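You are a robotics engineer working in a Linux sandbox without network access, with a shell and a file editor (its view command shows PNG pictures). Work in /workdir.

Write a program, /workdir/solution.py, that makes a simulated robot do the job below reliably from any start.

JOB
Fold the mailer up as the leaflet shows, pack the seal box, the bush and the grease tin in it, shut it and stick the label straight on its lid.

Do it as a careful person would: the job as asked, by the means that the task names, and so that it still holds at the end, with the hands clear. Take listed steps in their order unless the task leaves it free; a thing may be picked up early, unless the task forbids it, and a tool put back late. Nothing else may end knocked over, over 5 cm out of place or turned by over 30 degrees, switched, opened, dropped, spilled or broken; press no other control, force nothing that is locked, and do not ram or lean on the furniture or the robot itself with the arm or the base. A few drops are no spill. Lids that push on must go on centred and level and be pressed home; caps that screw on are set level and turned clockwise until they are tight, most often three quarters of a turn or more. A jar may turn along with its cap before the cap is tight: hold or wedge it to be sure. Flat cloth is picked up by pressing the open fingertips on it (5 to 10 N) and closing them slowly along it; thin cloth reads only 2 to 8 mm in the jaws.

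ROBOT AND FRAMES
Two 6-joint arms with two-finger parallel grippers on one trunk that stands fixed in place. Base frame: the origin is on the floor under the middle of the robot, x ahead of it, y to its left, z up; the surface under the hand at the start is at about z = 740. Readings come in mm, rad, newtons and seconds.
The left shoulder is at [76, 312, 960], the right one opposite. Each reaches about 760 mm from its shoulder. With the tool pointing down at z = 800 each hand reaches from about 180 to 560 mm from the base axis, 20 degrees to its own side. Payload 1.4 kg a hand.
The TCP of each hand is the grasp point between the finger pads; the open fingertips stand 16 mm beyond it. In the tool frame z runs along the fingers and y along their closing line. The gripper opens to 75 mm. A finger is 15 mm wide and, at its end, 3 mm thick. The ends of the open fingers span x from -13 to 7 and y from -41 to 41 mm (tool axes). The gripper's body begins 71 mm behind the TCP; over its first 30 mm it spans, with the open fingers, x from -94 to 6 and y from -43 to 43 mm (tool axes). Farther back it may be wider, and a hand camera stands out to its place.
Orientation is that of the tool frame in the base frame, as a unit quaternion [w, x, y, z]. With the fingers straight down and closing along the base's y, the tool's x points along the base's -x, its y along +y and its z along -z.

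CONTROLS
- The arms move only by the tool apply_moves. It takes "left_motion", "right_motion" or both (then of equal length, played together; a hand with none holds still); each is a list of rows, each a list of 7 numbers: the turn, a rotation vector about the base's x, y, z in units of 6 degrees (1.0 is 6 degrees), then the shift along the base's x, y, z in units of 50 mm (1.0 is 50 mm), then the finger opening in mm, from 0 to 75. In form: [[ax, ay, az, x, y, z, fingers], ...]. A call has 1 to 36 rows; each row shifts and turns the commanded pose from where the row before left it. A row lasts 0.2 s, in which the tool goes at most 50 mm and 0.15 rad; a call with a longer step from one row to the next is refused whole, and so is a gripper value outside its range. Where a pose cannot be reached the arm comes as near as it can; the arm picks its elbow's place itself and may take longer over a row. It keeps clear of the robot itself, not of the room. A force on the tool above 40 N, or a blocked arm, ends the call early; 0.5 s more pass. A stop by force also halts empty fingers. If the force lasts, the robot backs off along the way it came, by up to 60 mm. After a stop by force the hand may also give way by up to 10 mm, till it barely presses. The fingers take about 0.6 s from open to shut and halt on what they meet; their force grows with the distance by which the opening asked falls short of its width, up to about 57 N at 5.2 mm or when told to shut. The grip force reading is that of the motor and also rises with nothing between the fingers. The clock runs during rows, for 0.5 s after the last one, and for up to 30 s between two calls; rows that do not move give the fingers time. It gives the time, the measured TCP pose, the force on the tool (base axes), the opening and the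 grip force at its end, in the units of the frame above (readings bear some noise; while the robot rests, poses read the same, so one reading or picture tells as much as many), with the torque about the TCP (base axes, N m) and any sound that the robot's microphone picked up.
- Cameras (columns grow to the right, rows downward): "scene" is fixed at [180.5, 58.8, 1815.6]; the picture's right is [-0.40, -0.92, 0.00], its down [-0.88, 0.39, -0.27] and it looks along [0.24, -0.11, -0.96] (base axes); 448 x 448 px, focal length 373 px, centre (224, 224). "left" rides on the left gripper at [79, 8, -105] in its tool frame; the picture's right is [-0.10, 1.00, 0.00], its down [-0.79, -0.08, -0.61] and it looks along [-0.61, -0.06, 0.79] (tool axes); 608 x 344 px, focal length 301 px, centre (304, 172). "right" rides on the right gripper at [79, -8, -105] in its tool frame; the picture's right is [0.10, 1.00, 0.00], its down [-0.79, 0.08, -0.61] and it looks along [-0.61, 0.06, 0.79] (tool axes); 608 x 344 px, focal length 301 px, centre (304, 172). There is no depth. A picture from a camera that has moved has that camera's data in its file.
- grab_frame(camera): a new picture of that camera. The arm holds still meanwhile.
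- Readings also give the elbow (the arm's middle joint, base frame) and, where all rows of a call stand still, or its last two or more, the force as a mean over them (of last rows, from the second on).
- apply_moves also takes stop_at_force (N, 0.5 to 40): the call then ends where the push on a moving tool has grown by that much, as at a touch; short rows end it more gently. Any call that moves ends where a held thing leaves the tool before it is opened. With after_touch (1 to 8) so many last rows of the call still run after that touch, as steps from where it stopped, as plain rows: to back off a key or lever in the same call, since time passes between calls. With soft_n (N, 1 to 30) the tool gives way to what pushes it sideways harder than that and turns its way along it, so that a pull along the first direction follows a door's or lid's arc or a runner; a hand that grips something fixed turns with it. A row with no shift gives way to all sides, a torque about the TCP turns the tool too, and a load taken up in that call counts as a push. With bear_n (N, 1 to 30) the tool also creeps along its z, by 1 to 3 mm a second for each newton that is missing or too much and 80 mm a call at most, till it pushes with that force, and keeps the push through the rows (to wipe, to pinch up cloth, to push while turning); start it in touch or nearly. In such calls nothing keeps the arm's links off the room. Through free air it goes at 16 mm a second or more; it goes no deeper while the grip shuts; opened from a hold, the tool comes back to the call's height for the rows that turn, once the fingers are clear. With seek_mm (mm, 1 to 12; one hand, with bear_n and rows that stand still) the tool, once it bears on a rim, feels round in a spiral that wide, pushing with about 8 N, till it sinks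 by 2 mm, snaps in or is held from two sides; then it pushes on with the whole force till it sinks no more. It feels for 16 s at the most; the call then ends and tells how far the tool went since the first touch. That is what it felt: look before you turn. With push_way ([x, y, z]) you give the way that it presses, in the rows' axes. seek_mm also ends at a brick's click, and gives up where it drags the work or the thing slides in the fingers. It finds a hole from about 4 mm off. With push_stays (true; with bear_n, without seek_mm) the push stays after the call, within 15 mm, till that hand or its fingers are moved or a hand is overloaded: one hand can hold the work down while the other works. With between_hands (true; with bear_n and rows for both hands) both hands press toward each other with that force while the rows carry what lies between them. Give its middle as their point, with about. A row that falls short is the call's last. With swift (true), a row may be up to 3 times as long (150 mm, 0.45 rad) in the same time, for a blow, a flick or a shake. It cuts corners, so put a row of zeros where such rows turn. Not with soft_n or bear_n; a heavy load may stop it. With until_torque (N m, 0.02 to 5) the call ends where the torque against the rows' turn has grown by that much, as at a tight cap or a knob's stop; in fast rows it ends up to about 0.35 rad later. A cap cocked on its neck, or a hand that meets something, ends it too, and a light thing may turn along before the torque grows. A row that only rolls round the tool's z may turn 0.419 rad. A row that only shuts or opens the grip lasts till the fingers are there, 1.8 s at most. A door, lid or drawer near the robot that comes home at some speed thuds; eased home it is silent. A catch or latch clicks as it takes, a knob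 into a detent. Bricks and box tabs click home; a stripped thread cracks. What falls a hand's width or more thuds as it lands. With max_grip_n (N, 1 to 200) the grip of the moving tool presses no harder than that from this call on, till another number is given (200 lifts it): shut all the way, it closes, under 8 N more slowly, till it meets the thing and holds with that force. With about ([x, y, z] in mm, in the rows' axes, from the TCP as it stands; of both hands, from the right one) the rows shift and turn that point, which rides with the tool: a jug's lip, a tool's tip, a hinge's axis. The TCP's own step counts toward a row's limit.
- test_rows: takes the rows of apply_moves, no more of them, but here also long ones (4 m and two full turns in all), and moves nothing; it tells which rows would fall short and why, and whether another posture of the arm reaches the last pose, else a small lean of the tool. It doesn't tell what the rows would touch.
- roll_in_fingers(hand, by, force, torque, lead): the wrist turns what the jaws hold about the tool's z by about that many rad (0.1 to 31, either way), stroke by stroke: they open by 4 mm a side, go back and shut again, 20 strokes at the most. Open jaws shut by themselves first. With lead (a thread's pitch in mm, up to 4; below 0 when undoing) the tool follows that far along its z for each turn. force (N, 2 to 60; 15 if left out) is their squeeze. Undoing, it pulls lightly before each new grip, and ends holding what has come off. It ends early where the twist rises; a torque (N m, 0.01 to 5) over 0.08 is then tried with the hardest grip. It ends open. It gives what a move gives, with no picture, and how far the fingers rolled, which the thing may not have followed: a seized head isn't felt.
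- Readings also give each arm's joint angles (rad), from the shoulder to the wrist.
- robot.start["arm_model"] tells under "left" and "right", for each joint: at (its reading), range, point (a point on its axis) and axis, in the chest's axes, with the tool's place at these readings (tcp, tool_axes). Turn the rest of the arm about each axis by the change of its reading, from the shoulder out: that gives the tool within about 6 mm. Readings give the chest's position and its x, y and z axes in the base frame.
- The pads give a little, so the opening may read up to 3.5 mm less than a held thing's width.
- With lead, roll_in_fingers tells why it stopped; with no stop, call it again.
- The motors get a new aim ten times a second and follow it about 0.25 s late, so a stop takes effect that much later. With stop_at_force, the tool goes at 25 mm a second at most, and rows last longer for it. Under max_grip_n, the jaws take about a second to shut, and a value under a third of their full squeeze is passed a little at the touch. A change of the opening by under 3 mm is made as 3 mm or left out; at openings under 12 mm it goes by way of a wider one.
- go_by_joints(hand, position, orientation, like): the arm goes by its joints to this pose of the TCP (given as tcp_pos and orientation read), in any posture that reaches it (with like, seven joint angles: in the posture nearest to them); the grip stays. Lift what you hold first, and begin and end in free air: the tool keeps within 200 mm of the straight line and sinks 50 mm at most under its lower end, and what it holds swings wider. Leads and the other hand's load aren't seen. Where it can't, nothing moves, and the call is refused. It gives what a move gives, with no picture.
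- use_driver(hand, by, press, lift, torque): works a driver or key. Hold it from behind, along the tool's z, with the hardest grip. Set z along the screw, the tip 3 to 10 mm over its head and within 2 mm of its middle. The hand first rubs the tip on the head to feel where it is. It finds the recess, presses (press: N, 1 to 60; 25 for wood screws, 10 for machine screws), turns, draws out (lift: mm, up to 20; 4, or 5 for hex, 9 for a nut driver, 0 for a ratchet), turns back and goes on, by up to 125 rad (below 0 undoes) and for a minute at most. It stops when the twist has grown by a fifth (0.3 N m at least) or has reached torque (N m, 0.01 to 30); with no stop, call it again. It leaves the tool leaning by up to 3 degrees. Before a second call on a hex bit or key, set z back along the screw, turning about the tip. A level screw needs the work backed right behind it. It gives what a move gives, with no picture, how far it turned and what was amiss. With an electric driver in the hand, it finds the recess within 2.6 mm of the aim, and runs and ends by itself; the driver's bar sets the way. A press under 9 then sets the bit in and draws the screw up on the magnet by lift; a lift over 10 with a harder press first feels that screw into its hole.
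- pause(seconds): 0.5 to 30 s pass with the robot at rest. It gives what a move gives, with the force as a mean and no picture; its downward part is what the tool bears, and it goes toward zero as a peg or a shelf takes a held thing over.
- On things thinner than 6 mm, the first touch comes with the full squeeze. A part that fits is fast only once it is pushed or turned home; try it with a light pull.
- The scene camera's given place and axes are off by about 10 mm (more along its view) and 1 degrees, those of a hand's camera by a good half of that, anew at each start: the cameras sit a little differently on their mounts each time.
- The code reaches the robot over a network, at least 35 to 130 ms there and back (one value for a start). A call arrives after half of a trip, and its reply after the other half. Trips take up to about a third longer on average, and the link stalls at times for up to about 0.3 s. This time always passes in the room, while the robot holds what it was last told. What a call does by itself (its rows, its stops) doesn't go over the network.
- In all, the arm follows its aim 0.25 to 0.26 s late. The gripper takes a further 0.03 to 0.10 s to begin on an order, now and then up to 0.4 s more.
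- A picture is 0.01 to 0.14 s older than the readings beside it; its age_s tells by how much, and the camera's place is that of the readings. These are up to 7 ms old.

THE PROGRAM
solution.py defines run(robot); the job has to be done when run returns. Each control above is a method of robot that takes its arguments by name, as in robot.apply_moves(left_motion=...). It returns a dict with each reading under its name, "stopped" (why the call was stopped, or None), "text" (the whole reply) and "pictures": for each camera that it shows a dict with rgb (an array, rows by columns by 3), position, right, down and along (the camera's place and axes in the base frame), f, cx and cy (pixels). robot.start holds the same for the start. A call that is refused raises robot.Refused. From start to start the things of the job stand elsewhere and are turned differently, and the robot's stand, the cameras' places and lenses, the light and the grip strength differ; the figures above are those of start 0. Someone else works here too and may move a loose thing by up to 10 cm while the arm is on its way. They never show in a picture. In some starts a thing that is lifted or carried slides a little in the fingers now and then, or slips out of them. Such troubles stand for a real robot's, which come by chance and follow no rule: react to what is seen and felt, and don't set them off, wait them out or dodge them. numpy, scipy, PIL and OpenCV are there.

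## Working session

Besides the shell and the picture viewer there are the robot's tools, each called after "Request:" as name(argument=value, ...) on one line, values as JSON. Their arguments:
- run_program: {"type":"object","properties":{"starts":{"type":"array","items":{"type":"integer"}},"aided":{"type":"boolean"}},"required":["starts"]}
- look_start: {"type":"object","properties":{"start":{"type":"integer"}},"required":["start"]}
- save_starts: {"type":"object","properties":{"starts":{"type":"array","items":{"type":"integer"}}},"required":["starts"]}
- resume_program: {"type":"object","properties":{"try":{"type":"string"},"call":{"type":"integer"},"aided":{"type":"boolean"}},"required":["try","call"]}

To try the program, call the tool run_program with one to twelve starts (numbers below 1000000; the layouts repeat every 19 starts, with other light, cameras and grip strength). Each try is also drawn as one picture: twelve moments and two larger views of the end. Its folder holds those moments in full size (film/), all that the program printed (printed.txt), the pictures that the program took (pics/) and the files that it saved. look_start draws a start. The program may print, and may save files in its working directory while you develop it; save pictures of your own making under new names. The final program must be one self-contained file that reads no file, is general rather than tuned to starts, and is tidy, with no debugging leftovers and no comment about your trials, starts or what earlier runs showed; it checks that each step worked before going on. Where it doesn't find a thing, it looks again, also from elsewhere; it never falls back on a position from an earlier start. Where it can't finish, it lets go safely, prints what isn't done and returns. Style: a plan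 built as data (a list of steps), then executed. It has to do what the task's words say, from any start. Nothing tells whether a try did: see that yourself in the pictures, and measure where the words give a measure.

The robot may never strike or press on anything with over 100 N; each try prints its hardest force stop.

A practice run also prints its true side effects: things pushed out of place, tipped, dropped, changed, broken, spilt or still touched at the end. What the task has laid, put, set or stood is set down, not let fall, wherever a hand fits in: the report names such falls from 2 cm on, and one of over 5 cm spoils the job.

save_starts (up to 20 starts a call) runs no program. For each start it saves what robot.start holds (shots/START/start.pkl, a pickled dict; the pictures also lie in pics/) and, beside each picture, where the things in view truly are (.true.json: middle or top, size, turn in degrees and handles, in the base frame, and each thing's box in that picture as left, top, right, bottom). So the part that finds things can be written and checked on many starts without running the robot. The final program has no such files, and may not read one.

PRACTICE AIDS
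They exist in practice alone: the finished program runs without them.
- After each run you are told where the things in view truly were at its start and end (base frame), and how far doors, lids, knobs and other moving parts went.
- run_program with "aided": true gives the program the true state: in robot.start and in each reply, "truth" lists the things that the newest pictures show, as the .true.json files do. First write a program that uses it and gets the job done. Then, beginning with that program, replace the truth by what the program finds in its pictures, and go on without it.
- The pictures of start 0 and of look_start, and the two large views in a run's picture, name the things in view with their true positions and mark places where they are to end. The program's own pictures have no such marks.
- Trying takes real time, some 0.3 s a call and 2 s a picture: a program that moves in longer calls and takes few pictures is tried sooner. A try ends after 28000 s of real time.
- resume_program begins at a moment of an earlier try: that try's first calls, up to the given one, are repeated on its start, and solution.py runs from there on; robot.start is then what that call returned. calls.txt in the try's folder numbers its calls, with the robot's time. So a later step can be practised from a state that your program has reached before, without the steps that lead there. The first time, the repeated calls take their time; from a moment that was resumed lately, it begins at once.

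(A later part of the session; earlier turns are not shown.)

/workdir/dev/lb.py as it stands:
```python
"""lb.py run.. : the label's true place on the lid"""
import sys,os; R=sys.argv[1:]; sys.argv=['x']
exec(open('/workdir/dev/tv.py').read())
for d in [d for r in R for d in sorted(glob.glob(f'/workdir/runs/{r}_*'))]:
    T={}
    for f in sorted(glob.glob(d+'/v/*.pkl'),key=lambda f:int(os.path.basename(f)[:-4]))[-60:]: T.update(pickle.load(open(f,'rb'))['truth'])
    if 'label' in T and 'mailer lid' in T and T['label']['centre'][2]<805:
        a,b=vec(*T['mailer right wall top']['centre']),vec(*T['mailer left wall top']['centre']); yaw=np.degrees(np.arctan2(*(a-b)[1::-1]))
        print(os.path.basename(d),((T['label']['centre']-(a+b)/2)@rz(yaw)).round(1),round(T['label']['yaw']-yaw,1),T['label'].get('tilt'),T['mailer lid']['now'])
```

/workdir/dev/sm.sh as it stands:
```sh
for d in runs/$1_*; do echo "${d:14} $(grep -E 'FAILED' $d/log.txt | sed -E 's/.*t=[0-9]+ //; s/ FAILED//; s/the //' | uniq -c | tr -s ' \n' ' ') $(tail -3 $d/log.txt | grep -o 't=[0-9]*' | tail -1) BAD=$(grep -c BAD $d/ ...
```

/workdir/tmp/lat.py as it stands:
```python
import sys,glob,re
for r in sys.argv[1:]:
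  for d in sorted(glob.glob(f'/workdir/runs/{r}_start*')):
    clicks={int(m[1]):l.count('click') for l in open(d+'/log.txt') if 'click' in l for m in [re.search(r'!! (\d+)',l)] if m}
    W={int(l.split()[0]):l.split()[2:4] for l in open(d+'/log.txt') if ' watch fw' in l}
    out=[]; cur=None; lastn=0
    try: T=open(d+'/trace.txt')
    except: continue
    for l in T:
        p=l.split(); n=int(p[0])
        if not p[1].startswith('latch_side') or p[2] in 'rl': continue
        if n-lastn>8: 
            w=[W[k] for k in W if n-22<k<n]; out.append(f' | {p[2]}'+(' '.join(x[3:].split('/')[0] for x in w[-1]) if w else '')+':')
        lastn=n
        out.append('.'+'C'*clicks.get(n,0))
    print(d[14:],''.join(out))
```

Request:
run_program(starts=[132,133,134,135,136,137,138,139,140,141,142,143], aided=true)

```text
start 132: the program ran to its end; ended at 1559 s after 816 calls; force stops 0; side effects: none; picture: runs/119_start132/film.png
truly, at the start (base frame, mm): mailer middle [371.0, -14.0, 741.0], turned -95.0 degrees; seal box middle [305.0, 251.0, 748.0], turned 58.0 degrees; mailer inside top [375.0, -14.0, 743.0], turned -95.0 degrees; bush middle [252.0, 155.0, 749.0], turned -147.0 degrees; grease tin middle [412.0, 361.0, 749.0], turned 136.0 degrees; label middle [413.0, -334.0, 815.0], turned -122.0 degrees; mailer right front ear middle [280.0, -118.0, 741.0], turned to -0.0 degrees (shut 90.0, open 0.0); mailer right outer wall middle [361.0, -134.0, 741.0], turned to -0.0 degrees (shut 90.0, open 0.0); mailer left inner wall middle [386.0, 171.0, 741.0], turned to 0.0 degrees (shut 90.0, open 0.0); mailer right wall top middle [359.0, -166.0, 741.0], turned to 0.0 degrees (shut 90.0, open 0.0); mailer left wall top middle [383.0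, 139.0, 741.0], turned to 0.0 degrees (shut 90.0, open 0.0); mailer right inner wall middle [356.0, -199.0, 741.0], turned to 0.0 degrees (shut 90.0, open 0.0); mailer front wall middle [288.0, -7.0, 741.0], turned to 0.0 degrees (shut 90.0, open 0.0); mailer left outer wall middle [381.0, 107.0, 741.0], turned to -0.0 degrees (shut 90.0, open 0.0); mailer left front ear middle [298.0, 104.0, 741.0], turned to -0.0 degrees (shut 90.0, open 0.0); mailer right back ear middle [444.0, -131.0, 741.0], turned to 0.0 degrees (shut 90.0, open 0.0)
truly, at the end (base frame, mm): label middle [456.0, 78.0, 800.0], turned -78.0 degrees; label feeder middle [445.0, -355.0, 777.0], turned -122.0 degrees; mailer left wall top middle [429.0, 180.0, 801.0], turned to 83.3 degrees (shut 90.0, open 0.0); mailer left outer wall middle [429.0, 184.0, 771.0], turned to 89.6 degrees (shut 90.0, open 0.0); mailer left inner wall middle [430.0, 177.0, 772.0], turned to 95.9 degrees (shut 90.0, open 0.0); mailer left lid wing middle [432.0, 172.0, 777.0], turned to 92.3 degrees (shut 90.0, open 0.0); mailer lid middle [448.0, 95.0, 798.0], turned to 91.5 degrees (shut 90.0, open 0.0); mailer front wall middle [395.0, 83.0, 771.0], turned to 89.4 degrees (shut 90.0, open 0.0); mailer tuck flap middle [398.0, 84.0, 770.0], turned to 88.1 degrees (shut 90.0, open 0.0); mailer back wall middle [500.0, 106.0, 771.0], turned to 91.0 degrees (shut 90.0, open 0.0); mailer right wall top middle [466.0, 9.0, 801.0], turned to 80.3 degrees (shut 90.0, open 0.0); mailer right inner wall middle [466.0, 13.0, 773.0], turned to 98.9 degrees (shut 90.0, open 0.0); mailer right outer wall middle [467.0, 6.0, 771.0], turned to 89.6 degrees (shut 90.0, open 0.0)
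truly, parts that move: mailer right front ear turns from 90 (shut) to 0 (open) degrees: -0 at the start, -0 to 165.1 on the way, 89.6 at the end; mailer right outer wall turns from 90 (shut) to 0 (open) degrees: -0 at the start, -0 to 90.6 on the way, 89.6 at the end; mailer left inner wall turns from 90 (shut) to 0 (open) degrees: 0 at the start, 0 to 105.2 on the way, 95.9 at the end; mailer right wall top turns from 90 (shut) to 0 (open) degrees: 0 at the start, 0 to 97.5 on the way, 80.3 at the end; mailer left wall top turns from 90 (shut) to 0 (open) degrees: 0 at the start, -0.2 to 98.3 on the way, 83.3 at the end; mailer right inner wall turns from 90 (shut) to 0 (open) degrees: 0 at the start, 0 to 109.1 on the way, 98.9 at the end; mailer front wall turns from 90 (shut) to 0 (open) degrees: 0 at the start, 0 to 123.9 on the way, 89.4 at the end; mailer left outer wall turns from 90 (shut) to 0 (open) degrees: -0 at the start, -0 to 90.6 on the way, 89.6 at the end

start 133: the program ran to its end; ended at 1721 s after 843 calls; force stops 0; side effects: none; picture: runs/119_start133/film.png
truly, at the start (base frame, mm): mailer middle [348.0, -16.0, 741.0], turned -110.0 degrees; seal box middle [540.0, 325.0, 748.0], turned 172.0 degrees; mailer inside top [352.0, -17.0, 743.0], turned -110.0 degrees; bush middle [264.0, 166.0, 749.0], turned 145.0 degrees; grease tin middle [518.0, 162.0, 749.0], turned 98.0 degrees; label middle [490.0, -373.0, 815.0], turned -111.0 degrees; mailer right front ear middle [233.0, -93.0, 741.0], turned to -0.0 degrees (shut 90.0, open 0.0); mailer right outer wall middle [307.0, -129.0, 741.0], turned to -0.0 degrees (shut 90.0, open 0.0); mailer right wall top middle [296.0, -160.0, 741.0], turned to 0.0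 degrees (shut 90.0, open 0.0); mailer right inner wall middle [285.0, -191.0, 741.0], turned to 0.0 degrees (shut 90.0, open 0.0); mailer front wall middle [270.0, 12.0, 741.0], turned to 0.0 degrees (shut 90.0, open 0.0); mailer right back ear middle [388.0, -148.0, 741.0], turned to 0.0 degrees (shut 90.0, open 0.0); mailer back wall middle [427.0, -44.0, 741.0], turned to -0.0 degrees (shut 90.0, open 0.0); mailer left front ear middle [308.0, 117.0, 741.0], turned to -0.0 degrees (shut 90.0, open 0.0); mailer right lid wing middle [470.0, -167.0, 741.0], turned to 0.0 degrees (shut 90.0, open 0.0); mailer left outer wall middle [389.0, 98.0, 741.0], turned to -0.0 degrees (shut 90.0, open 0.0)
truly, at the end (base frame, mm): mailer middle [430.0, 37.0, 741.0], turned -76.0 degrees; label middle [433.0, 20.0, 800.0], turned -77.0 degrees; label feeder middle [526.0, -387.0, 777.0], turned -111.0 degrees; mailer left wall top middle [408.0, 122.0, 801.0], turned to 80.9 degrees (shut 90.0, open 0.0); mailer left outer wall middle [408.0, 125.0, 771.0], turned to 89.6 degrees (shut 90.0, open 0.0); mailer left inner wall middle [409.0, 118.0, 773.0], turned to 98.3 degrees (shut 90.0, open 0.0); mailer left lid wing middle [412.0, 112.0, 777.0], turned to 94.1 degrees (shut 90.0, open 0.0); mailer right wall top middle [451.0, -49.0, 801.0], turned to 79.8 degrees (shut 90.0, open 0.0); mailer right outer wall middle [451.0, -52.0, 771.0], turned to 89.6 degrees (shut 90.0, open 0.0); mailer lid middle [430.0, 37.0, 798.0], turned to 91.5 degrees (shut 90.0, open 0.0); mailer right inner wall middle [450.0, -45.0, 773.0], turned to 99.4 degrees (shut 90.0, open 0.0); mailer front wall middle [377.0, 23.0, 771.0], turned to 89.4 degrees (shut 90.0, open 0.0); mailer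 tuck flap middle [380.0, 24.0, 770.0], turned to 88.1 degrees (shut 90.0, open 0.0); mailer back wall middle [481.0, 49.0, 771.0], turned to 91.0 degrees (shut 90.0, open 0.0)
truly, parts that move: mailer right front ear turns from 90 (shut) to 0 (open) degrees: -0 at the start, -0 to 164 on the way, 89.5 at the end; mailer right outer wall turns from 90 (shut) to 0 (open) degrees: -0 at the start, -0 to 90.6 on the way, 89.6 at the end; mailer right wall top turns from 90 (shut) to 0 (open) degrees: 0 at the start, -0.2 to 96.4 on the way, 79.8 at the end; mailer right inner wall turns from 90 (shut) to 0 (open) degrees: 0 at the start, 0 to 111.6 on the way, 99.4 at the end; mailer front wall turns from 90 (shut) to 0 (open) degrees: 0 at the start, 0 to 125.5 on the way, 89.4 at the end; mailer right back ear turns from 90 (shut) to 0 (open) degrees: 0 at the start, -8 to 172 on the way, 89.5 at the end; mailer back wall turns from 90 (shut) to 0 (open) degrees: -0 at the start, -0 to 140 on the way, 91 at the end; mailer left front ear turns from 90 (shut) to 0 (open) degrees: -0 at the start, -0 to 167.4 on the way, 89.5 at the end

start 134: the program ran to its end; ended at 1417 s after 709 calls; force stops 0; side effects: none; picture: runs/119_start134/film.png
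truly, at the start (base frame, mm): mailer middle [331.0, 72.0, 741.0], turned -81.0 degrees; seal box middle [490.0, 367.0, 748.0], turned 46.0 degrees; mailer inside top [334.0, 72.0, 743.0], turned -81.0 degrees; bush middle [405.0, 312.0, 749.0], turned 41.0 degrees; grease tin middle [403.0, 437.0, 749.0], turned 81.0 degrees; label middle [488.0, -248.0, 815.0], turned -69.0 degrees; mailer right front ear middle [267.0, -51.0, 741.0], turned to -0.0 degrees (shut 90.0, open 0.0); mailer front wall middle [248.0, 59.0, 741.0], turned to -0.0 degrees (shut 90.0, open 0.0); mailer right outer wall middle [349.0, -47.0, 741.0], turned to -0.0 degrees (shut 90.0, open 0.0); mailer right wall top middle [354.0, -80.0, 741.0], turned to 0.0 degrees (shut 90.0, open 0.0); mailer right inner wall middle [359.0, -112.0, 741.0], turned to 0.0 degrees (shut 90.0, open 0.0); mailer right back ear middle [429.0, -25.0, 741.0], turned to 0.0 degrees (shut 90.0, open 0.0); mailer back wall middle [413.0, 85.0, 741.0], turned to -0.0 degrees (shut 90.0, open 0.0); mailer left front ear middle [232.0, 169.0, 741.0], turned to -0.0 degrees (shut 90.0, open 0.0); mailer left outer wall middle [312.0, 191.0, 741.0], turned to -0.0 degrees (shut 90.0, open 0.0); mailer left wall top middle [307.0, 223.0, 741.0], turned to 0.0 degrees (shut 90.0, open 0.0)
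truly, at the end (base frame, mm): label middle [433.0, 20.0, 800.0], turned -78.0 degrees; mailer left wall top middle [408.0, 125.0, 801.0], turned to 82.0 degrees (shut 90.0, open 0.0); label feeder middle [523.0, -235.0, 777.0], turned -69.0 degrees; mailer left outer wall middle [407.0, 128.0, 771.0], turned to 89.6 degrees (shut 90.0, open 0.0); mailer left inner wall middle [409.0, 121.0, 772.0], turned to 97.2 degrees (shut 90.0, open 0.0); mailer left lid wing middle [411.0, 117.0, 777.0], turned to 91.5 degrees (shut 90.0, open 0.0); mailer right wall top middle [446.0, -46.0, 801.0], turned to 79.4 degrees (shut 90.0, open 0.0); mailer lid middle [427.0, 39.0, 798.0], turned to 91.5 degrees (shut 90.0, open 0.0); mailer front wall middle [374.0, 27.0, 771.0], turned to 89.4 degrees (shut 90.0, open 0.0); mailer tuck flap middle [377.0, 28.0, 770.0], turned to 88.1 degrees (shut 90.0, open 0.0); mailer right outer wall middle [447.0, -50.0, 771.0], turned to 89.6 degrees (shut 90.0, open 0.0); mailer right inner wall middle [445.0, -43.0, 773.0], turned to 99.8 degrees (shut 90.0, open 0.0); mailer back wall middle [479.0, 51.0, 771.0], turned to 91.0 degrees (shut 90.0, open 0.0)
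truly, parts that move: mailer right front ear turns from 90 (shut) to 0 (open) degrees: -0 at the start, -0 to 162.4 on the way, 89.5 at the end; mailer front wall turns from 90 (shut) to 0 (open) degrees: -0 at the start, -0 to 120.6 on the way, 89.4 at the end; mailer right outer wall turns from 90 (shut) to 0 (open) degrees: -0 at the start, -0 to 90.5 on the way, 89.6 at the end; mailer right wall top turns from 90 (shut) to 0 (open) degrees: 0 at the start, -0.3 to 94.8 on the way, 79.4 at the end; mailer right inner wall turns from 90 (shut) to 0 (open) degrees: 0 at the start, 0 to 110.8 on the way, 99.8 at the end; mailer right back ear turns from 90 (shut) to 0 (open) degrees: 0 at the start, -6.6 to 169.2 on the way, 89.5 at the end; mailer back wall turns from 90 (shut) to 0 (open) degrees: -0 at the start, -0 to 139 on the way, 91 at the end; mailer left front ear turns from 90 (shut) to 0 (open) degrees: -0 at the start, -0 to 162.7 on the way, 89.5 at the end

start 135: the program ran to its end; ended at 1437 s after 724 calls; force stops 0; side effects: none; picture: runs/119_start135/film.png
truly, at the start (base frame, mm): mailer middle [431.0, 134.0, 741.0], turned -86.0 degrees; seal box middle [308.0, 402.0, 748.0], turned -155.0 degrees; mailer inside top [435.0, 135.0, 743.0], turned -86.0 degrees; bush middle [572.0, 328.0, 749.0], turned 164.0 degrees; grease tin middle [525.0, 404.0, 749.0], turned -95.0 degrees; label middle [466.0, -234.0, 815.0], turned -88.0 degrees; mailer right front ear middle [357.0, 18.0, 741.0], turned to -0.0 degrees (shut 90.0, open 0.0); mailer left inner wall middle [417.0, 320.0, 741.0], turned to 0.0 degrees (shut 90.0, open 0.0); mailer front wall middle [348.0, 128.0, 741.0], turned to 0.0 degrees (shut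 90.0, open 0.0); mailer left wall top middle [420.0, 287.0, 741.0], turned to 0.0 degrees (shut 90.0, open 0.0); mailer left front ear middle [341.0, 239.0, 741.0], turned to -0.0 degrees (shut 90.0, open 0.0); mailer left outer wall middle [422.0, 255.0, 741.0], turned to -0.0 degrees (shut 90.0, open 0.0); mailer right outer wall middle [440.0, 14.0, 741.0], turned to -0.0 degrees (shut 90.0, open 0.0); mailer right wall top middle [442.0, -19.0, 741.0], turned to 0.0 degrees (shut 90.0, open 0.0); mailer right inner wall middle [445.0, -51.0, 741.0], turned to 0.0 degrees (shut 90.0, open 0.0); mailer left back ear middle [505.0, 251.0, 741.0], turned to 0.0 degrees (shut 90.0, open 0.0)
truly, at the end (base frame, mm): label middle [422.0, 55.0, 800.0], turned -70.0 degrees; mailer left wall top middle [397.0, 157.0, 801.0], turned to 81.1 degrees (shut 90.0, open 0.0); mailer left outer wall middle [396.0, 160.0, 771.0], turned to 89.6 degrees (shut 90.0, open 0.0); label feeder middle [504.0, -233.0, 777.0], turned -88.0 degrees; mailer left inner wall middle [398.0, 153.0, 773.0], turned to 98.1 degrees (shut 90.0, open 0.0); mailer left lid wing middle [400.0, 148.0, 777.0], turned to 92.1 degrees (shut 90.0, open 0.0); mailer lid middle [418.0, 72.0, 798.0], turned to 91.3 degrees (shut 90.0, open 0.0); mailer front wall middle [365.0, 59.0, 771.0], turned to 89.4 degrees (shut 90.0, open 0.0); mailer tuck flap middle [368.0, 60.0, 770.0], turned to 88.3 degrees (shut 90.0, open 0.0); mailer back wall middle [470.0, 85.0, 771.0], turned to 91.0 degrees (shut 90.0, open 0.0); mailer right wall top middle [439.0, -13.0, 801.0], turned to 83.7 degrees (shut 90.0, open 0.0); mailer right outer wall middle [439.0, -17.0, 771.0], turned to 89.6 degrees (shut 90.0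, open 0.0); mailer right inner wall middle [438.0, -10.0, 772.0], turned to 95.6 degrees (shut 90.0, open 0.0); mailer right lid wing middle [437.0, -4.0, 777.0], turned to 93.0 degrees (shut 90.0, open 0.0)
truly, parts that move: mailer right front ear turns from 90 (shut) to 0 (open) degrees: -0 at the start, -0 to 162.3 on the way, 89.5 at the end; mailer left inner wall turns from 90 (shut) to 0 (open) degrees: 0 at the start, 0 to 111.4 on the way, 98.1 at the end; mailer front wall turns from 90 (shut) to 0 (open) degrees: 0 at the start, 0 to 126.9 on the way, 89.4 at the end; mailer left wall top turns from 90 (shut) to 0 (open) degrees: 0 at the start, 0 to 98 on the way, 81.1 at the end; mailer left front ear turns from 90 (shut) to 0 (open) degrees: -0 at the start, -0 to 167.5 on the way, 89.5 at the end; mailer left outer wall turns from 90 (shut) to 0 (open) degrees: -0 at the start, -0.1 to 90.7 on the way, 89.6 at the end; mailer right outer wall turns from 90 (shut) to 0 (open) degrees: -0 at the start, -0.2 to 90.6 on the way, 89.6 at the end; mailer right wall top turns from 90 (shut) to 0 (open) degrees: 0 at the start, -0.3 to 97.9 on the way, 83.7 at the end

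start 136: the program ran to its end; ended at 1480 s after 782 calls; force stops 0; side effects: none; picture: runs/119_start136/film.png
truly, at the start (base frame, mm): mailer middle [245.0, 94.0, 741.0], turned -115.0 degrees; seal box middle [281.0, 374.0, 748.0], turned 87.0 degrees; mailer inside top [248.0, 93.0, 743.0], turned -115.0 degrees; bush middle [366.0, 400.0, 749.0], turned -15.0 degrees; grease tin middle [502.0, 329.0, 749.0], turned 42.0 degrees; label middle [472.0, -247.0, 815.0], turned -105.0 degrees; mailer right back ear middle [272.0, -41.0, 741.0], turned to 0.0 degrees (shut 90.0, open 0.0); mailer back wall middle [320.0, 59.0, 741.0], turned to -0.0 degrees (shut 90.0, open 0.0); mailer right outer wall middle [193.0, -15.0, 741.0], turned to -0.0 degrees (shut 90.0, open 0.0); mailer right wall top middle [179.0, -44.0, 741.0], turned to 0.0 degrees (shut 90.0, open 0.0); mailer right lid wing middle [352.0, -68.0, 741.0], turned to 0.0 degrees (shut 90.0, open 0.0); mailer lid middle [394.0, 24.0, 741.0], turned to -0.0 degrees (shut 90.0, open 0.0); mailer right inner wall middle [165.0, -74.0, 741.0], turned to 0.0 degrees (shut 90.0, open 0.0); mailer front wall middle [169.0, 130.0, 741.0], turned to 0.0 degrees (shut 90.0, open 0.0); mailer left inner wall middle [324.0, 262.0, 741.0], turned to 0.0 degrees (shut 90.0, open 0.0); mailer left back ear middle [366.0, 160.0, 741.0], turned to 0.0 degrees (shut 90.0, open 0.0)
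truly, at the end (base frame, mm): label middle [471.0, 76.0, 800.0], turned -76.0 degrees; mailer left wall top middle [443.0, 182.0, 801.0], turned to 81.9 degrees (shut 90.0, open 0.0); mailer left outer wall middle [442.0, 186.0, 771.0], turned to 89.6 degrees (shut 90.0, open 0.0); label feeder middle [509.0, -257.0, 777.0], turned -105.0 degrees; mailer left inner wall middle [444.0, 179.0, 772.0], turned to 97.3 degrees (shut 90.0, open 0.0); mailer left lid wing middle [446.0, 174.0, 777.0], turned to 93.0 degrees (shut 90.0, open 0.0); mailer lid middle [463.0, 97.0, 798.0], turned to 91.5 degrees (shut 90.0, open 0.0); mailer front wall middle [409.0, 85.0, 771.0], turned to 89.4 degrees (shut 90.0, open 0.0); mailer tuck flap middle [412.0, 86.0, 770.0], turned to 88.1 degrees (shut 90.0, open 0.0); mailer back wall middle [514.0, 108.0, 771.0], turned to 91.0 degrees (shut 90.0, open 0.0); mailer right wall top middle [481.0, 11.0, 801.0], turned to 77.3 degrees (shut 90.0, open 0.0); mailer right inner wall middle [480.0, 15.0, 773.0], turned to 101.9 degrees (shut 90.0, open 0.0); mailer right outer wall middle [482.0, 8.0, 771.0], turned to 89.7 degrees (shut 90.0, open 0.0)
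truly, parts that move: mailer right back ear turns from 90 (shut) to 0 (open) degrees: 0 at the start, -7.5 to 172 on the way, 89.5 at the end; mailer back wall turns from 90 (shut) to 0 (open) degrees: -0 at the start, -0 to 139.7 on the way, 91 at the end; mailer right outer wall turns from 90 (shut) to 0 (open) degrees: -0 at the start, -0 to 90.8 on the way, 89.7 at the end; mailer right wall top turns from 90 (shut) to 0 (open) degrees: 0 at the start, -0.1 to 86.6 on the way, 77.3 at the end; mailer right lid wing turns from 90 (shut) to 0 (open) degrees: 0 at the start, -1.2 to 159 on the way, 92.6 at the end; mailer lid turns from 90 (shut) to 0 (open) degrees: -0 at the start, -38.6 to 91.5 on the way, 91.5 at the end; mailer right inner wall turns from 90 (shut) to 0 (open) degrees: 0 at the start, 0 to 110.9 on the way, 101.9 at the end; mailer front wall turns from 90 (shut) to 0 (open) degrees: 0 at the start, 0 to 120.6 on the way, 89.4 at the end

start 137: the program ran to its end; ended at 1283 s after 667 calls; force stops 0; side effects: none; picture: runs/119_start137/film.png
truly, at the start (base frame, mm): mailer middle [431.0, 57.0, 741.0], turned -80.0 degrees; seal box middle [625.0, 282.0, 748.0], turned -85.0 degrees; mailer inside top [435.0, 58.0, 743.0], turned -80.0 degrees; bush middle [501.0, 363.0, 749.0], turned -80.0 degrees; grease tin middle [606.0, 395.0, 749.0], turned 91.0 degrees; label middle [602.0, -332.0, 815.0], turned -90.0 degrees; mailer right front ear middle [371.0, -67.0, 741.0], turned to -0.0 degrees (shut 90.0, open 0.0); mailer front wall middle [349.0, 42.0, 741.0], turned to 0.0 degrees (shut 90.0, open 0.0); mailer right outer wall middle [453.0, -61.0, 741.0], turned to -0.0 degrees (shut 90.0, open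 0.0); mailer right wall top middle [459.0, -94.0, 741.0], turned to 0.0 degrees (shut 90.0, open 0.0); mailer right inner wall middle [465.0, -125.0, 741.0], turned to 0.0 degrees (shut 90.0, open 0.0); mailer right back ear middle [532.0, -37.0, 741.0], turned to 0.0 degrees (shut 90.0, open 0.0); mailer left front ear middle [330.0, 152.0, 741.0], turned to -0.0 degrees (shut 90.0, open 0.0); mailer back wall middle [514.0, 72.0, 741.0], turned to -0.0 degrees (shut 90.0, open 0.0); mailer left outer wall middle [409.0, 176.0, 741.0], turned to -0.0 degrees (shut 90.0, open 0.0); mailer left wall top middle [403.0, 208.0, 741.0], turned to 0.0 degrees (shut 90.0, open 0.0)
truly, at the end (base frame, mm): label middle [446.0, -1.0, 800.0], turned -80.0 degrees; mailer left wall top middle [427.0, 102.0, 801.0], turned to 81.7 degrees (shut 90.0, open 0.0); mailer left outer wall middle [426.0, 105.0, 771.0], turned to 89.6 degrees (shut 90.0, open 0.0); mailer left inner wall middle [428.0, 98.0, 773.0], turned to 97.5 degrees (shut 90.0, open 0.0); mailer left lid wing middle [429.0, 94.0, 777.0], turned to 90.3 degrees (shut 90.0, open 0.0); mailer right wall top middle [459.0, -70.0, 801.0], turned to 84.5 degrees (shut 90.0, open 0.0); mailer right outer wall middle [459.0, -74.0, 771.0], turned to 89.6 degrees (shut 90.0, open 0.0); mailer right inner wall middle [458.0, -67.0, 772.0], turned to 94.8 degrees (shut 90.0, open 0.0); label feeder middle [639.0, -332.0, 777.0], turned -90.0 degrees; mailer right lid wing middle [458.0, -61.0, 777.0], turned to 93.9 degrees (shut 90.0, open 0.0); mailer lid middle [443.0, 16.0, 798.0], turned to 91.5 degrees (shut 90.0, open 0.0); mailer front wall middle [389.0, 6.0, 771.0], turned to 89.4 degrees (shut 90.0, open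 0.0); mailer tuck flap middle [392.0, 7.0, 770.0], turned to 88.1 degrees (shut 90.0, open 0.0); mailer back wall middle [495.0, 26.0, 771.0], turned to 91.0 degrees (shut 90.0, open 0.0)
truly, parts that move: mailer right front ear turns from 90 (shut) to 0 (open) degrees: -0 at the start, -0 to 164.7 on the way, 89.6 at the end; mailer front wall turns from 90 (shut) to 0 (open) degrees: 0 at the start, 0 to 125.8 on the way, 89.4 at the end; mailer right outer wall turns from 90 (shut) to 0 (open) degrees: -0 at the start, -0 to 90.5 on the way, 89.6 at the end; mailer right wall top turns from 90 (shut) to 0 (open) degrees: 0 at the start, -0.2 to 97.4 on the way, 84.5 at the end; mailer right inner wall turns from 90 (shut) to 0 (open) degrees: 0 at the start, 0 to 108.9 on the way, 94.8 at the end; mailer right back ear turns from 90 (shut) to 0 (open) degrees: 0 at the start, -5.4 to 171.9 on the way, 89.5 at the end; mailer left front ear turns from 90 (shut) to 0 (open) degrees: -0 at the start, -0 to 168.1 on the way, 89.5 at the end; mailer back wall turns from 90 (shut) to 0 (open) degrees: -0 at the start, -0 to 138.3 on the way, 91 at the end

start 138: the program ran to its end; ended at 1326 s after 688 calls; force stops 0; side effects: none; picture: runs/119_start138/film.png
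truly, at the start (base frame, mm): mailer middle [440.0, -51.0, 741.0], turned -91.0 degrees; seal box middle [476.0, 268.0, 748.0], turned -32.0 degrees; mailer inside top [444.0, -51.0, 743.0], turned -91.0 degrees; bush middle [608.0, 206.0, 749.0], turned 171.0 degrees; grease tin middle [608.0, 294.0, 749.0], turned -75.0 degrees; label middle [626.0, -426.0, 815.0], turned -94.0 degrees; mailer right front ear middle [357.0, -161.0, 741.0], turned to -0.0 degrees (shut 90.0, open 0.0); mailer front wall middle [357.0, -50.0, 741.0], turned to 0.0 degrees (shut 90.0, open 0.0); mailer right outer wall middle [439.0, -171.0, 741.0], turned to -0.0 degrees (shut 90.0, open 0.0); mailer right wall top middle [438.0, -204.0, 741.0], turned to 0.0 degrees (shut 90.0, open 0.0); mailer right inner wall middle [438.0, -236.0, 741.0], turned to 0.0 degrees (shut 90.0, open 0.0); mailer left front ear middle [359.0, 61.0, 741.0], turned to -0.0 degrees (shut 90.0, open 0.0); mailer right back ear middle [521.0, -163.0, 741.0], turned to 0.0 degrees (shut 90.0, open 0.0); mailer back wall middle [524.0, -51.0, 741.0], turned to -0.0 degrees (shut 90.0, open 0.0); mailer left outer wall middle [441.0, 70.0, 741.0], turned to -0.0 degrees (shut 90.0, open 0.0); mailer left wall top middle [442.0, 103.0, 741.0], turned to 0.0 degrees (shut 90.0, open 0.0)
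truly, at the end (base frame, mm): label middle [456.0, -3.0, 800.0], turned -77.0 degrees; mailer left wall top middle [429.0, 104.0, 801.0], turned to 81.0 degrees (shut 90.0, open 0.0); mailer left outer wall middle [428.0, 107.0, 771.0], turned to 89.6 degrees (shut 90.0, open 0.0); mailer left inner wall middle [430.0, 100.0, 773.0], turned to 98.2 degrees (shut 90.0, open 0.0); mailer left lid wing middle [432.0, 95.0, 777.0], turned to 92.6 degrees (shut 90.0, open 0.0); mailer right wall top middle [471.0, -67.0, 801.0], turned to 82.3 degrees (shut 90.0, open 0.0); mailer right outer wall middle [472.0, -70.0, 771.0], turned to 89.6 degrees (shut 90.0, open 0.0); mailer right inner wall middle [470.0, -63.0, 772.0], turned to 96.9 degrees (shut 90.0, open 0.0); mailer right lid wing middle [470.0, -57.0, 777.0], turned to 93.3 degrees (shut 90.0, open 0.0); label feeder middle [664.0, -428.0, 777.0], turned -94.0 degrees; mailer lid middle [451.0, 19.0, 798.0], turned to 91.5 degrees (shut 90.0, open 0.0); mailer front wall middle [397.0, 5.0, 771.0], turned to 89.4 degrees (shut 90.0, open 0.0); mailer tuck flap middle [400.0, 6.0, 770.0], turned to 88.1 degrees (shut 90.0, open 0.0); mailer back wall middle [502.0, 31.0, 771.0], turned to 91.0 degrees (shut 90.0, open 0.0)
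truly, parts that move: mailer right front ear turns from 90 (shut) to 0 (open) degrees: -0 at the start, -0 to 166.8 on the way, 89.8 at the end; mailer front wall turns from 90 (shut) to 0 (open) degrees: 0 at the start, 0 to 131.2 on the way, 89.4 at the end; mailer right outer wall turns from 90 (shut) to 0 (open) degrees: -0 at the start, -0 to 90.5 on the way, 89.6 at the end; mailer right wall top turns from 90 (shut) to 0 (open) degrees: 0 at the start, -0.1 to 97.6 on the way, 82.3 at the end; mailer right inner wall turns from 90 (shut) to 0 (open) degrees: 0 at the start, 0 to 108.1 on the way, 96.9 at the end; mailer left front ear turns from 90 (shut) to 0 (open) degrees: -0 at the start, -0 to 169.9 on the way, 89.5 at the end; mailer right back ear turns from 90 (shut) to 0 (open) degrees: 0 at the start, -6.7 to 172 on the way, 89.5 at the end; mailer back wall turns from 90 (shut) to 0 (open) degrees: -0 at the start, -0 to 139.1 on the way, 91 at the end

start 139: the program ran to its end; ended at 1883 s after 1036 calls; force stops 0; side effects: none; picture: runs/119_start139/film.png
truly, at the start (base frame, mm): mailer middle [253.0, -95.0, 741.0], turned -60.0 degrees; seal box middle [448.0, 298.0, 748.0], turned 79.0 degrees; mailer inside top [257.0, -93.0, 743.0], turned -60.0 degrees; grease tin middle [327.0, 217.0, 749.0], turned -26.0 degrees; label middle [356.0, -367.0, 815.0], turned -59.0 degrees; mailer right outer wall middle [313.0, -199.0, 741.0], turned to -0.0 degrees (shut 90.0, open 0.0); mailer right back ear middle [380.0, -151.0, 741.0], turned to 0.0 degrees (shut 90.0, open 0.0); mailer back wall middle [326.0, -53.0, 741.0], turned to -0.0 degrees (shut 90.0, open 0.0); mailer right wall top middle [329.0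, -228.0, 741.0], turned to 0.0 degrees (shut 90.0, open 0.0); mailer left lid wing middle [347.0, 75.0, 741.0], turned to 0.0 degrees (shut 90.0, open 0.0); mailer right front ear middle [237.0, -232.0, 741.0], turned to -0.0 degrees (shut 90.0, open 0.0); mailer front wall middle [181.0, -136.0, 741.0], turned to 0.0 degrees (shut 90.0, open 0.0); mailer left back ear middle [270.0, 43.0, 741.0], turned to 0.0 degrees (shut 90.0, open 0.0); mailer right inner wall middle [345.0, -256.0, 741.0], turned to 0.0 degrees (shut 90.0, open 0.0); mailer right lid wing middle [447.0, -100.0, 741.0], turned to 0.0 degrees (shut 90.0, open 0.0); mailer lid middle [397.0, -13.0, 741.0], turned to -0.0 degrees (shut 90.0, open 0.0)
truly, at the end (base frame, mm): label middle [379.0, -343.0, 816.0], turned -59.0 degrees; label feeder middle [387.0, -346.0, 777.0], turned -61.0 degrees; mailer left wall top middle [475.0, 208.0, 801.0], turned to 85.1 degrees (shut 90.0, open 0.0); mailer left outer wall middle [475.0, 211.0, 771.0], turned to 89.5 degrees (shut 90.0, open 0.0); mailer left inner wall middle [475.0, 204.0, 772.0], turned to 94.2 degrees (shut 90.0, open 0.0); mailer left lid wing middle [475.0, 199.0, 777.0], turned to 92.7 degrees (shut 90.0, open 0.0); mailer front wall middle [413.0, 126.0, 771.0], turned to 89.4 degrees (shut 90.0, open 0.0); mailer tuck flap middle [416.0, 125.0, 770.0], turned to 88.1 degrees (shut 90.0, open 0.0); mailer lid middle [467.0, 121.0, 798.0], turned to 91.5 degrees (shut 90.0, open 0.0); mailer back wall middle [520.0, 116.0, 771.0], turned to 91.0 degrees (shut 90.0, open 0.0); mailer right wall top middle [459.0, 33.0, 801.0], turned to 80.9 degrees (shut 90.0, open 0.0); mailer right inner wall middle [459.0, 37.0, 773.0],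 turned to 98.3 degrees (shut 90.0, open 0.0); mailer right outer wall middle [459.0, 30.0, 771.0], turned to 89.6 degrees (shut 90.0, open 0.0); brass silencer middle [697.0, 456.0, 759.0], turned -65.0 degrees
truly, parts that move: mailer right outer wall turns from 90 (shut) to 0 (open) degrees: -0 at the start, -3.6 to 90.7 on the way, 89.6 at the end; mailer right back ear turns from 90 (shut) to 0 (open) degrees: 0 at the start, -8.4 to 172 on the way, 89.5 at the end; mailer back wall turns from 90 (shut) to 0 (open) degrees: -0 at the start, -0 to 139.9 on the way, 91 at the end; mailer right wall top turns from 90 (shut) to 0 (open) degrees: 0 at the start, -0.3 to 95 on the way, 80.9 at the end; mailer left lid wing turns from 90 (shut) to 0 (open) degrees: 0 at the start, -1.6 to 159.1 on the way, 92.7 at the end; mailer right front ear turns from 90 (shut) to 0 (open) degrees: -0 at the start, -0 to 160.7 on the way, 89.5 at the end; mailer front wall turns from 90 (shut) to 0 (open) degrees: 0 at the start, 0 to 123.1 on the way, 89.4 at the end; mailer left back ear turns from 90 (shut) to 0 (open) degrees: 0 at the start, -7.7 to 172 on the way, 89.7 at the end

start 140: the program ran to its end; ended at 1410 s after 794 calls; force stops 0; side effects: none; picture: runs/119_start140/film.png
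truly, at the start (base frame, mm): mailer middle [326.0, 69.0, 741.0], turned -79.0 degrees; seal box middle [505.0, 410.0, 748.0], turned -81.0 degrees; mailer inside top [329.0, 70.0, 743.0], turned -79.0 degrees; bush middle [534.0, 494.0, 749.0], turned 18.0 degrees; grease tin middle [247.0, 401.0, 749.0], turned -107.0 degrees; label middle [462.0, -152.0, 815.0], turned -78.0 degrees; mailer right front ear middle [267.0, -56.0, 741.0], turned to -0.0 degrees (shut 90.0, open 0.0); mailer front wall middle [244.0, 52.0, 741.0], turned to 0.0 degrees (shut 90.0, open 0.0); mailer right outer wall middle [350.0, -49.0, 741.0], turned to -0.0 degrees (shut 90.0, open 0.0); mailer right wall top middle [356.0, -81.0, 741.0], turned to 0.0 degrees (shut 90.0, open 0.0); mailer right inner wall middle [363.0, -113.0, 741.0], turned to 0.0 degrees (shut 90.0, open 0.0); mailer right back ear middle [428.0, -24.0, 741.0], turned to 0.0 degrees (shut 90.0, open 0.0); mailer back wall middle [408.0, 86.0, 741.0], turned to -0.0 degrees (shut 90.0, open 0.0); mailer left front ear middle [223.0, 161.0, 741.0], turned to -0.0 degrees (shut 90.0, open 0.0); mailer left outer wall middle [302.0, 187.0, 741.0], turned to -0.0 degrees (shut 90.0, open 0.0); mailer left wall top middle [295.0, 219.0, 741.0], turned to 0.0 degrees (shut 90.0, open 0.0)
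truly, at the end (base frame, mm): mailer middle [412.0, 195.0, 741.0], turned -91.0 degrees; seal box middle [494.0, 335.0, 748.0], turned -84.0 degrees; mailer inside top [416.0, 195.0, 743.0], turned -91.0 degrees; bush middle [534.0, 494.0, 749.0], turned 18.0 degrees; grease tin middle [296.0, 515.0, 749.0], turned -122.0 degrees; label middle [462.0, -152.0, 815.0], turned -78.0 degrees; mailer left lid wing middle [468.0, 295.0, 854.0], turned to 8.7 degrees (shut 90.0, open 0.0); mailer left front ear middle [381.0, 280.0, 771.0], turned to 96.8 degrees (shut 90.0, open 0.0); mailer left inner wall middle [414.0, 381.0, 742.0], turned to 0.1 degrees (shut 90.0, open 0.0); mailer left wall top middle [413.0, 349.0, 742.0], turned to 0.1 degrees (shut 90.0, open 0.0); mailer left outer wall middle [413.0, 316.0, 742.0], turned to 0.5 degrees (shut 90.0, open 0.0); mailer left back ear middle [444.0, 279.0, 770.0], turned to 98.9 degrees (shut 90.0, open 0.0); mailer front wall middle [356.0, 196.0, 771.0], turned to 87.3 degrees (shut 90.0, open 0.0); mailer tuck flap middle [474.0, 195.0, 931.0], turned to -0.3 degrees (shut 90.0, open 0.0); mailer lid middle [470.0, 195.0, 853.0], turned to -1.0 degrees (shut 90.0, open 0.0); mailer back wall middle [467.0, 195.0, 771.0], turned to 88.2 degrees (shut 90.0, open 0.0)
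truly, parts that move: mailer right front ear turns from 90 (shut) to 0 (open) degrees: -0 at the start, -0 to 162.9 on the way, 89.5 at the end; mailer front wall turns from 90 (shut) to 0 (open) degrees: 0 at the start, 0 to 121 on the way, 87.3 at the end; mailer right outer wall turns from 90 (shut) to 0 (open) degrees: -0 at the start, -1.3 to 90.6 on the way, 89.6 at the end; mailer right wall top turns from 90 (shut) to 0 (open) degrees: 0 at the start, -0.3 to 95 on the way, 81.5 at the end; mailer right inner wall turns from 90 (shut) to 0 (open) degrees: 0 at the start, 0 to 108.1 on the way, 97.7 at the end; mailer right back ear turns from 90 (shut) to 0 (open) degrees: 0 at the start, -7.3 to 171.1 on the way, 89.5 at the end; mailer back wall turns from 90 (shut) to 0 (open) degrees: -0 at the start, -0 to 139.7 on the way, 88.2 at the end; mailer left front ear turns from 90 (shut) to 0 (open) degrees: -0 at the start, -0 to 167.8 on the way, 96.8 at the end

start 141: the program ran to its end; ended at 1558 s after 799 calls; force stops 0; side effects: none; picture: runs/119_start141/film.png
truly, at the start (base frame, mm): mailer middle [282.0, 120.0, 741.0], turned -96.0 degrees; seal box middle [435.0, 537.0, 748.0], turned -89.0 degrees; mailer inside top [286.0, 119.0, 743.0], turned -96.0 degrees; bush middle [367.0, 341.0, 749.0], turned 152.0 degrees; grease tin middle [270.0, 404.0, 749.0], turned -149.0 degrees; label middle [490.0, -146.0, 815.0], turned -89.0 degrees; mailer right outer wall middle [270.0, 0.0, 741.0], turned to -0.0 degrees (shut 90.0, open 0.0); mailer right wall top middle [267.0, -33.0, 741.0], turned to 0.0 degrees (shut 90.0, open 0.0); mailer right back ear middle [353.0, 1.0, 741.0], turned to 0.0 degrees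 (shut 90.0, open 0.0); mailer right front ear middle [189.0, 17.0, 741.0], turned to -0.0 degrees (shut 90.0, open 0.0); mailer right inner wall middle [264.0, -65.0, 741.0], turned to 0.0 degrees (shut 90.0, open 0.0); mailer front wall middle [199.0, 128.0, 741.0], turned to -0.0 degrees (shut 90.0, open 0.0); mailer back wall middle [365.0, 111.0, 741.0], turned to -0.0 degrees (shut 90.0, open 0.0); mailer left inner wall middle [300.0, 304.0, 741.0], turned to 0.0 degrees (shut 90.0, open 0.0); mailer right lid wing middle [437.0, 3.0, 741.0], turned to 0.0 degrees (shut 90.0, open 0.0); mailer lid middle [446.0, 104.0, 741.0], turned to -0.0 degrees (shut 90.0, open 0.0)
truly, at the end (base frame, mm): label middle [440.0, 109.0, 800.0], turned -73.0 degrees; mailer left wall top middle [411.0, 208.0, 801.0], turned to 81.1 degrees (shut 90.0, open 0.0); mailer left outer wall middle [410.0, 211.0, 771.0], turned to 89.6 degrees (shut 90.0, open 0.0); mailer left inner wall middle [412.0, 204.0, 773.0], turned to 98.1 degrees (shut 90.0, open 0.0); mailer left lid wing middle [414.0, 199.0, 777.0], turned to 93.9 degrees (shut 90.0, open 0.0); mailer lid middle [434.0, 123.0, 798.0], turned to 91.5 degrees (shut 90.0, open 0.0); mailer front wall middle [381.0, 109.0, 771.0], turned to 89.4 degrees (shut 90.0, open 0.0); mailer tuck flap middle [384.0, 110.0, 770.0], turned to 88.1 degrees (shut 90.0, open 0.0); mailer back wall middle [485.0, 137.0, 771.0], turned to 91.0 degrees (shut 90.0, open 0.0); label feeder middle [528.0, -145.0, 777.0], turned -89.0 degrees; mailer right wall top middle [456.0, 38.0, 801.0], turned to 79.4 degrees (shut 90.0, open 0.0); mailer right inner wall middle [455.0, 42.0, 773.0], turned to 99.7 degrees (shut 90.0, open 0.0);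 mailer right outer wall middle [457.0, 35.0, 771.0], turned to 89.6 degrees (shut 90.0, open 0.0)
truly, parts that move: mailer right outer wall turns from 90 (shut) to 0 (open) degrees: -0 at the start, -0.3 to 91 on the way, 89.6 at the end; mailer right wall top turns from 90 (shut) to 0 (open) degrees: 0 at the start, -0.3 to 88.9 on the way, 79.4 at the end; mailer right back ear turns from 90 (shut) to 0 (open) degrees: 0 at the start, -8.6 to 171.6 on the way, 89.5 at the end; mailer right front ear turns from 90 (shut) to 0 (open) degrees: -0 at the start, -0 to 161.2 on the way, 89.5 at the end; mailer right inner wall turns from 90 (shut) to 0 (open) degrees: 0 at the start, 0 to 107.3 on the way, 99.7 at the end; mailer front wall turns from 90 (shut) to 0 (open) degrees: -0 at the start, -0 to 118 on the way, 89.4 at the end; mailer back wall turns from 90 (shut) to 0 (open) degrees: -0 at the start, -0 to 140.3 on the way, 91 at the end; mailer left inner wall turns from 90 (shut) to 0 (open) degrees: 0 at the start, -0.1 to 110.6 on the way, 98.1 at the end

start 142: the program ran to its end; ended at 1448 s after 725 calls; force stops 0; side effects: none; picture: runs/119_start142/film.png
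truly, at the start (base frame, mm): mailer middle [344.0, -46.0, 741.0], turned -99.0 degrees; seal box middle [583.0, 314.0, 748.0], turned -49.0 degrees; mailer inside top [348.0, -47.0, 743.0], turned -99.0 degrees; bush middle [458.0, 408.0, 749.0], turned 137.0 degrees; grease tin middle [573.0, 221.0, 749.0], turned -135.0 degrees; label middle [553.0, -253.0, 815.0], turned -79.0 degrees; mailer right outer wall middle [325.0, -165.0, 741.0], turned to -0.0 degrees (shut 90.0, open 0.0); mailer front wall middle [262.0, -33.0, 741.0], turned to 0.0 degrees (shut 90.0, open 0.0); mailer right front ear middle [245.0, -143.0, 741.0], turned to -0.0 degrees (shut 90.0, open 0.0); mailer back wall middle [427.0, -60.0, 741.0], turned to -0.0 degrees (shut 90.0, open 0.0); mailer right wall top middle [319.0, -198.0, 741.0], turned to 0.0 degrees (shut 90.0, open 0.0); mailer right back ear middle [407.0, -169.0, 741.0], turned to 0.0 degrees (shut 90.0, open 0.0); mailer right inner wall middle [314.0, -229.0, 741.0], turned to 0.0 degrees (shut 90.0, open 0.0); mailer left outer wall middle [363.0, 73.0, 741.0], turned to -0.0 degrees (shut 90.0, open 0.0); mailer left front ear middle [281.0, 77.0, 741.0], turned to -0.0 degrees (shut 90.0, open 0.0); mailer lid middle [507.0, -73.0, 741.0], turned to -0.0 degrees (shut 90.0, open 0.0)
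truly, at the end (base frame, mm): label middle [451.0, -7.0, 800.0], turned -78.0 degrees; mailer left wall top middle [429.0, 100.0, 801.0], turned to 80.8 degrees (shut 90.0, open 0.0); mailer left outer wall middle [428.0, 103.0, 771.0], turned to 89.6 degrees (shut 90.0, open 0.0); mailer left inner wall middle [430.0, 96.0, 773.0], turned to 98.4 degrees (shut 90.0, open 0.0); label feeder middle [590.0, -246.0, 777.0], turned -79.0 degrees; mailer left lid wing middle [432.0, 91.0, 777.0], turned to 93.8 degrees (shut 90.0, open 0.0); mailer right wall top middle [465.0, -72.0, 801.0], turned to 80.6 degrees (shut 90.0, open 0.0); mailer right outer wall middle [466.0, -75.0, 771.0], turned to 89.6 degrees (shut 90.0, open 0.0); mailer right inner wall middle [464.0, -68.0, 773.0], turned to 98.7 degrees (shut 90.0, open 0.0); mailer lid middle [447.0, 14.0, 798.0], turned to 91.5 degrees (shut 90.0, open 0.0); mailer front wall middle [394.0, 3.0, 771.0], turned to 89.4 degrees (shut 90.0, open 0.0); mailer tuck flap middle [397.0, 4.0, 770.0], turned to 88.1 degrees (shut 90.0, open 0.0); mailer back wall middle [499.0, 25.0, 771.0], turned to 91.0 degrees (shut 90.0, open 0.0)
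truly, parts that move: mailer right outer wall turns from 90 (shut) to 0 (open) degrees: -0 at the start, -0.1 to 90.5 on the way, 89.6 at the end; mailer front wall turns from 90 (shut) to 0 (open) degrees: 0 at the start, 0 to 120.2 on the way, 89.4 at the end; mailer right front ear turns from 90 (shut) to 0 (open) degrees: -0 at the start, -0 to 164.6 on the way, 89.5 at the end; mailer back wall turns from 90 (shut) to 0 (open) degrees: -0 at the start, -0 to 140.1 on the way, 91 at the end; mailer right wall top turns from 90 (shut) to 0 (open) degrees: 0 at the start, -0.2 to 91.5 on the way, 80.6 at the end; mailer right back ear turns from 90 (shut) to 0 (open) degrees: 0 at the start, -8.3 to 172 on the way, 89.5 at the end; mailer right inner wall turns from 90 (shut) to 0 (open) degrees: 0 at the start, 0 to 109 on the way, 98.7 at the end; mailer left outer wall turns from 90 (shut) to 0 (open) degrees: -0 at the start, -0 to 90.5 on the way, 89.6 at the end

start 143: the program ran to its end; ended at 1491 s after 756 calls; force stops 0; side effects: none; picture: runs/119_start143/film.png
truly, at the start (base frame, mm): mailer middle [411.0, 151.0, 741.0], turned -111.0 degrees; seal box middle [616.0, 418.0, 748.0], turned -124.0 degrees; mailer inside top [414.0, 150.0, 743.0], turned -111.0 degrees; bush middle [393.0, 392.0, 749.0], turned -103.0 degrees; grease tin middle [584.0, 314.0, 749.0], turned -34.0 degrees; label middle [434.0, -323.0, 815.0], turned -68.0 degrees; mailer right front ear middle [294.0, 76.0, 741.0], turned to -0.0 degrees (shut 90.0, open 0.0); mailer right inner wall middle [345.0, -22.0, 741.0], turned to 0.0 degrees (shut 90.0, open 0.0); mailer right wall top middle [356.0, 8.0, 741.0], turned to 0.0 degrees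 (shut 90.0, open 0.0); mailer right outer wall middle [368.0, 39.0, 741.0], turned to -0.0 degrees (shut 90.0, open 0.0); mailer left front ear middle [373.0, 284.0, 741.0], turned to -0.0 degrees (shut 90.0, open 0.0); mailer left inner wall middle [476.0, 325.0, 741.0], turned to 0.0 degrees (shut 90.0, open 0.0); mailer left wall top middle [465.0, 295.0, 741.0], turned to 0.0 degrees (shut 90.0, open 0.0); mailer left outer wall middle [453.0, 264.0, 741.0], turned to -0.0 degrees (shut 90.0, open 0.0); mailer front wall middle [333.0, 181.0, 741.0], turned to 0.0 degrees (shut 90.0, open 0.0); mailer right back ear middle [448.0, 18.0, 741.0], turned to 0.0 degrees (shut 90.0, open 0.0)
truly, at the end (base frame, mm): label middle [448.0, 73.0, 800.0], turned -81.0 degrees; label feeder middle [469.0, -309.0, 777.0], turned -68.0 degrees; mailer left wall top middle [431.0, 175.0, 801.0], turned to 82.0 degrees (shut 90.0, open 0.0); mailer left outer wall middle [430.0, 178.0, 771.0], turned to 89.6 degrees (shut 90.0, open 0.0); mailer left inner wall middle [431.0, 171.0, 772.0], turned to 97.2 degrees (shut 90.0, open 0.0); mailer left lid wing middle [433.0, 165.0, 777.0], turned to 93.6 degrees (shut 90.0, open 0.0); mailer lid middle [448.0, 89.0, 798.0], turned to 91.5 degrees (shut 90.0, open 0.0); mailer front wall middle [395.0, 78.0, 771.0], turned to 89.4 degrees (shut 90.0, open 0.0); mailer tuck flap middle [398.0, 79.0, 770.0], turned to 88.1 degrees (shut 90.0, open 0.0); mailer back wall middle [500.0, 99.0, 771.0], turned to 91.0 degrees (shut 90.0, open 0.0); mailer right wall top middle [465.0, 3.0, 801.0], turned to 80.9 degrees (shut 90.0, open 0.0); mailer right inner wall middle [464.0, 6.0, 773.0], turned to 98.4 degrees (shut 90.0, open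 0.0); mailer right outer wall middle [466.0, -1.0, 771.0], turned to 89.6 degrees (shut 90.0, open 0.0)
truly, parts that move: mailer right front ear turns from 90 (shut) to 0 (open) degrees: -0 at the start, -0 to 159.1 on the way, 89.5 at the end; mailer right inner wall turns from 90 (shut) to 0 (open) degrees: 0 at the start, 0 to 110.3 on the way, 98.4 at the end; mailer right wall top turns from 90 (shut) to 0 (open) degrees: 0 at the start, -0.1 to 92.6 on the way, 80.9 at the end; mailer right outer wall turns from 90 (shut) to 0 (open) degrees: -0 at the start, -0 to 90.7 on the way, 89.6 at the end; mailer left front ear turns from 90 (shut) to 0 (open) degrees: -0 at the start, -0 to 168.3 on the way, 89.5 at the end; mailer left inner wall turns from 90 (shut) to 0 (open) degrees: 0 at the start, 0 to 107.3 on the way, 97.2 at the end; mailer left wall top turns from 90 (shut) to 0 (open) degrees: 0 at the start, -0.2 to 97.9 on the way, 82 at the end; mailer left outer wall turns from 90 (shut) to 0 (open) degrees: -0 at the start, -0 to 90.6 on the way, 89.6 at the end
```

```bash
cd /workdir; bash dev/sm.sh 119 | cut -c1-330; python3 dev/lb.py 119; python3 tmp/lat.py 119 | cut -c1-100
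```

```text
132  1 bend front wall further  t=1555 BAD=0 0
133  1 bend back wall up 1 bend front wall up 1 bend front wall further 1 roll right inner wall in  t=1718 BAD=0 0
134  t=1413 BAD=0 0
135  t=1434 BAD=0 0
136  1 bend front wall further  t=1477 BAD=1 0
137  t=1280 BAD=0 0
138  t=1323 BAD=0 0
139  1 bend back wall up 1 bend front wall further 8 lay label on the lid  t=1875 BAD=0 0
140  1 bend front wall up 1 fold left front ear in 8 raise left outer wall  t=1393 BAD=0 0
141  3 bend front wall up  t=1554 BAD=0 0
142  1 bend front wall up  t=1445 BAD=0 0
143  1 bend back wall up 1 bend front wall further  t=1488 BAD=1 0
119_start132 [17.9  4.8 -1. ] -0.2 3 91.5
119_start133 [16.9 -0.6 -1. ] -1.1 2 91.5
119_start134 [20.3  1.6 -1. ] -0.5 2 91.5
119_start135 [17.5 -0.2 -1. ] 6.1 2 91.3
119_start136 [22.   4.3 -1. ] 1.5 3 91.5
119_start137 [17.3 -0.2 -1. ] -0.5 3 91.5
119_start138 [22.3  0.7 -1. ] -0.8 2 91.5
119_start141 [15.2  2.7 -1. ] 2.2 3 91.5
119_start142 [21.4 -0.4 -1. ] 0.2 2 91.5
119_start143 [15.7 -3.1 -1. ] -2.2 3 91.5
119_start132  | R86.4 86.4:....CC. | L:....CC.
119_start133  | R85.8 84.7:..................... | R87.5 83.9:....CC. | L:....CC.
119_start134  | R84.6 85.3:..............CC. | L:......CC.
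119_start135  | R86.5 86.7:....CC. | L:.....CC.
119_start136  | R85.1 82.5:.....CC. | L:....CC.
119_start137  | R85.3 86.0:....CC. | L:.....CC.
119_start138  | R87.4 85.6:....CC. | L:....CC.
119_start139  | R85.2 85.0:....CC.. | L:....CC.
119_start140  | R84.9 86.6:....CC.
119_start141  | R86.4 83.0:....CC. | L:......CC..
119_start142  | R86.4 83.9:....CC.. | L:....CC..
119_start143  | R84.5 84.0:....CC. | L:....CC.
```

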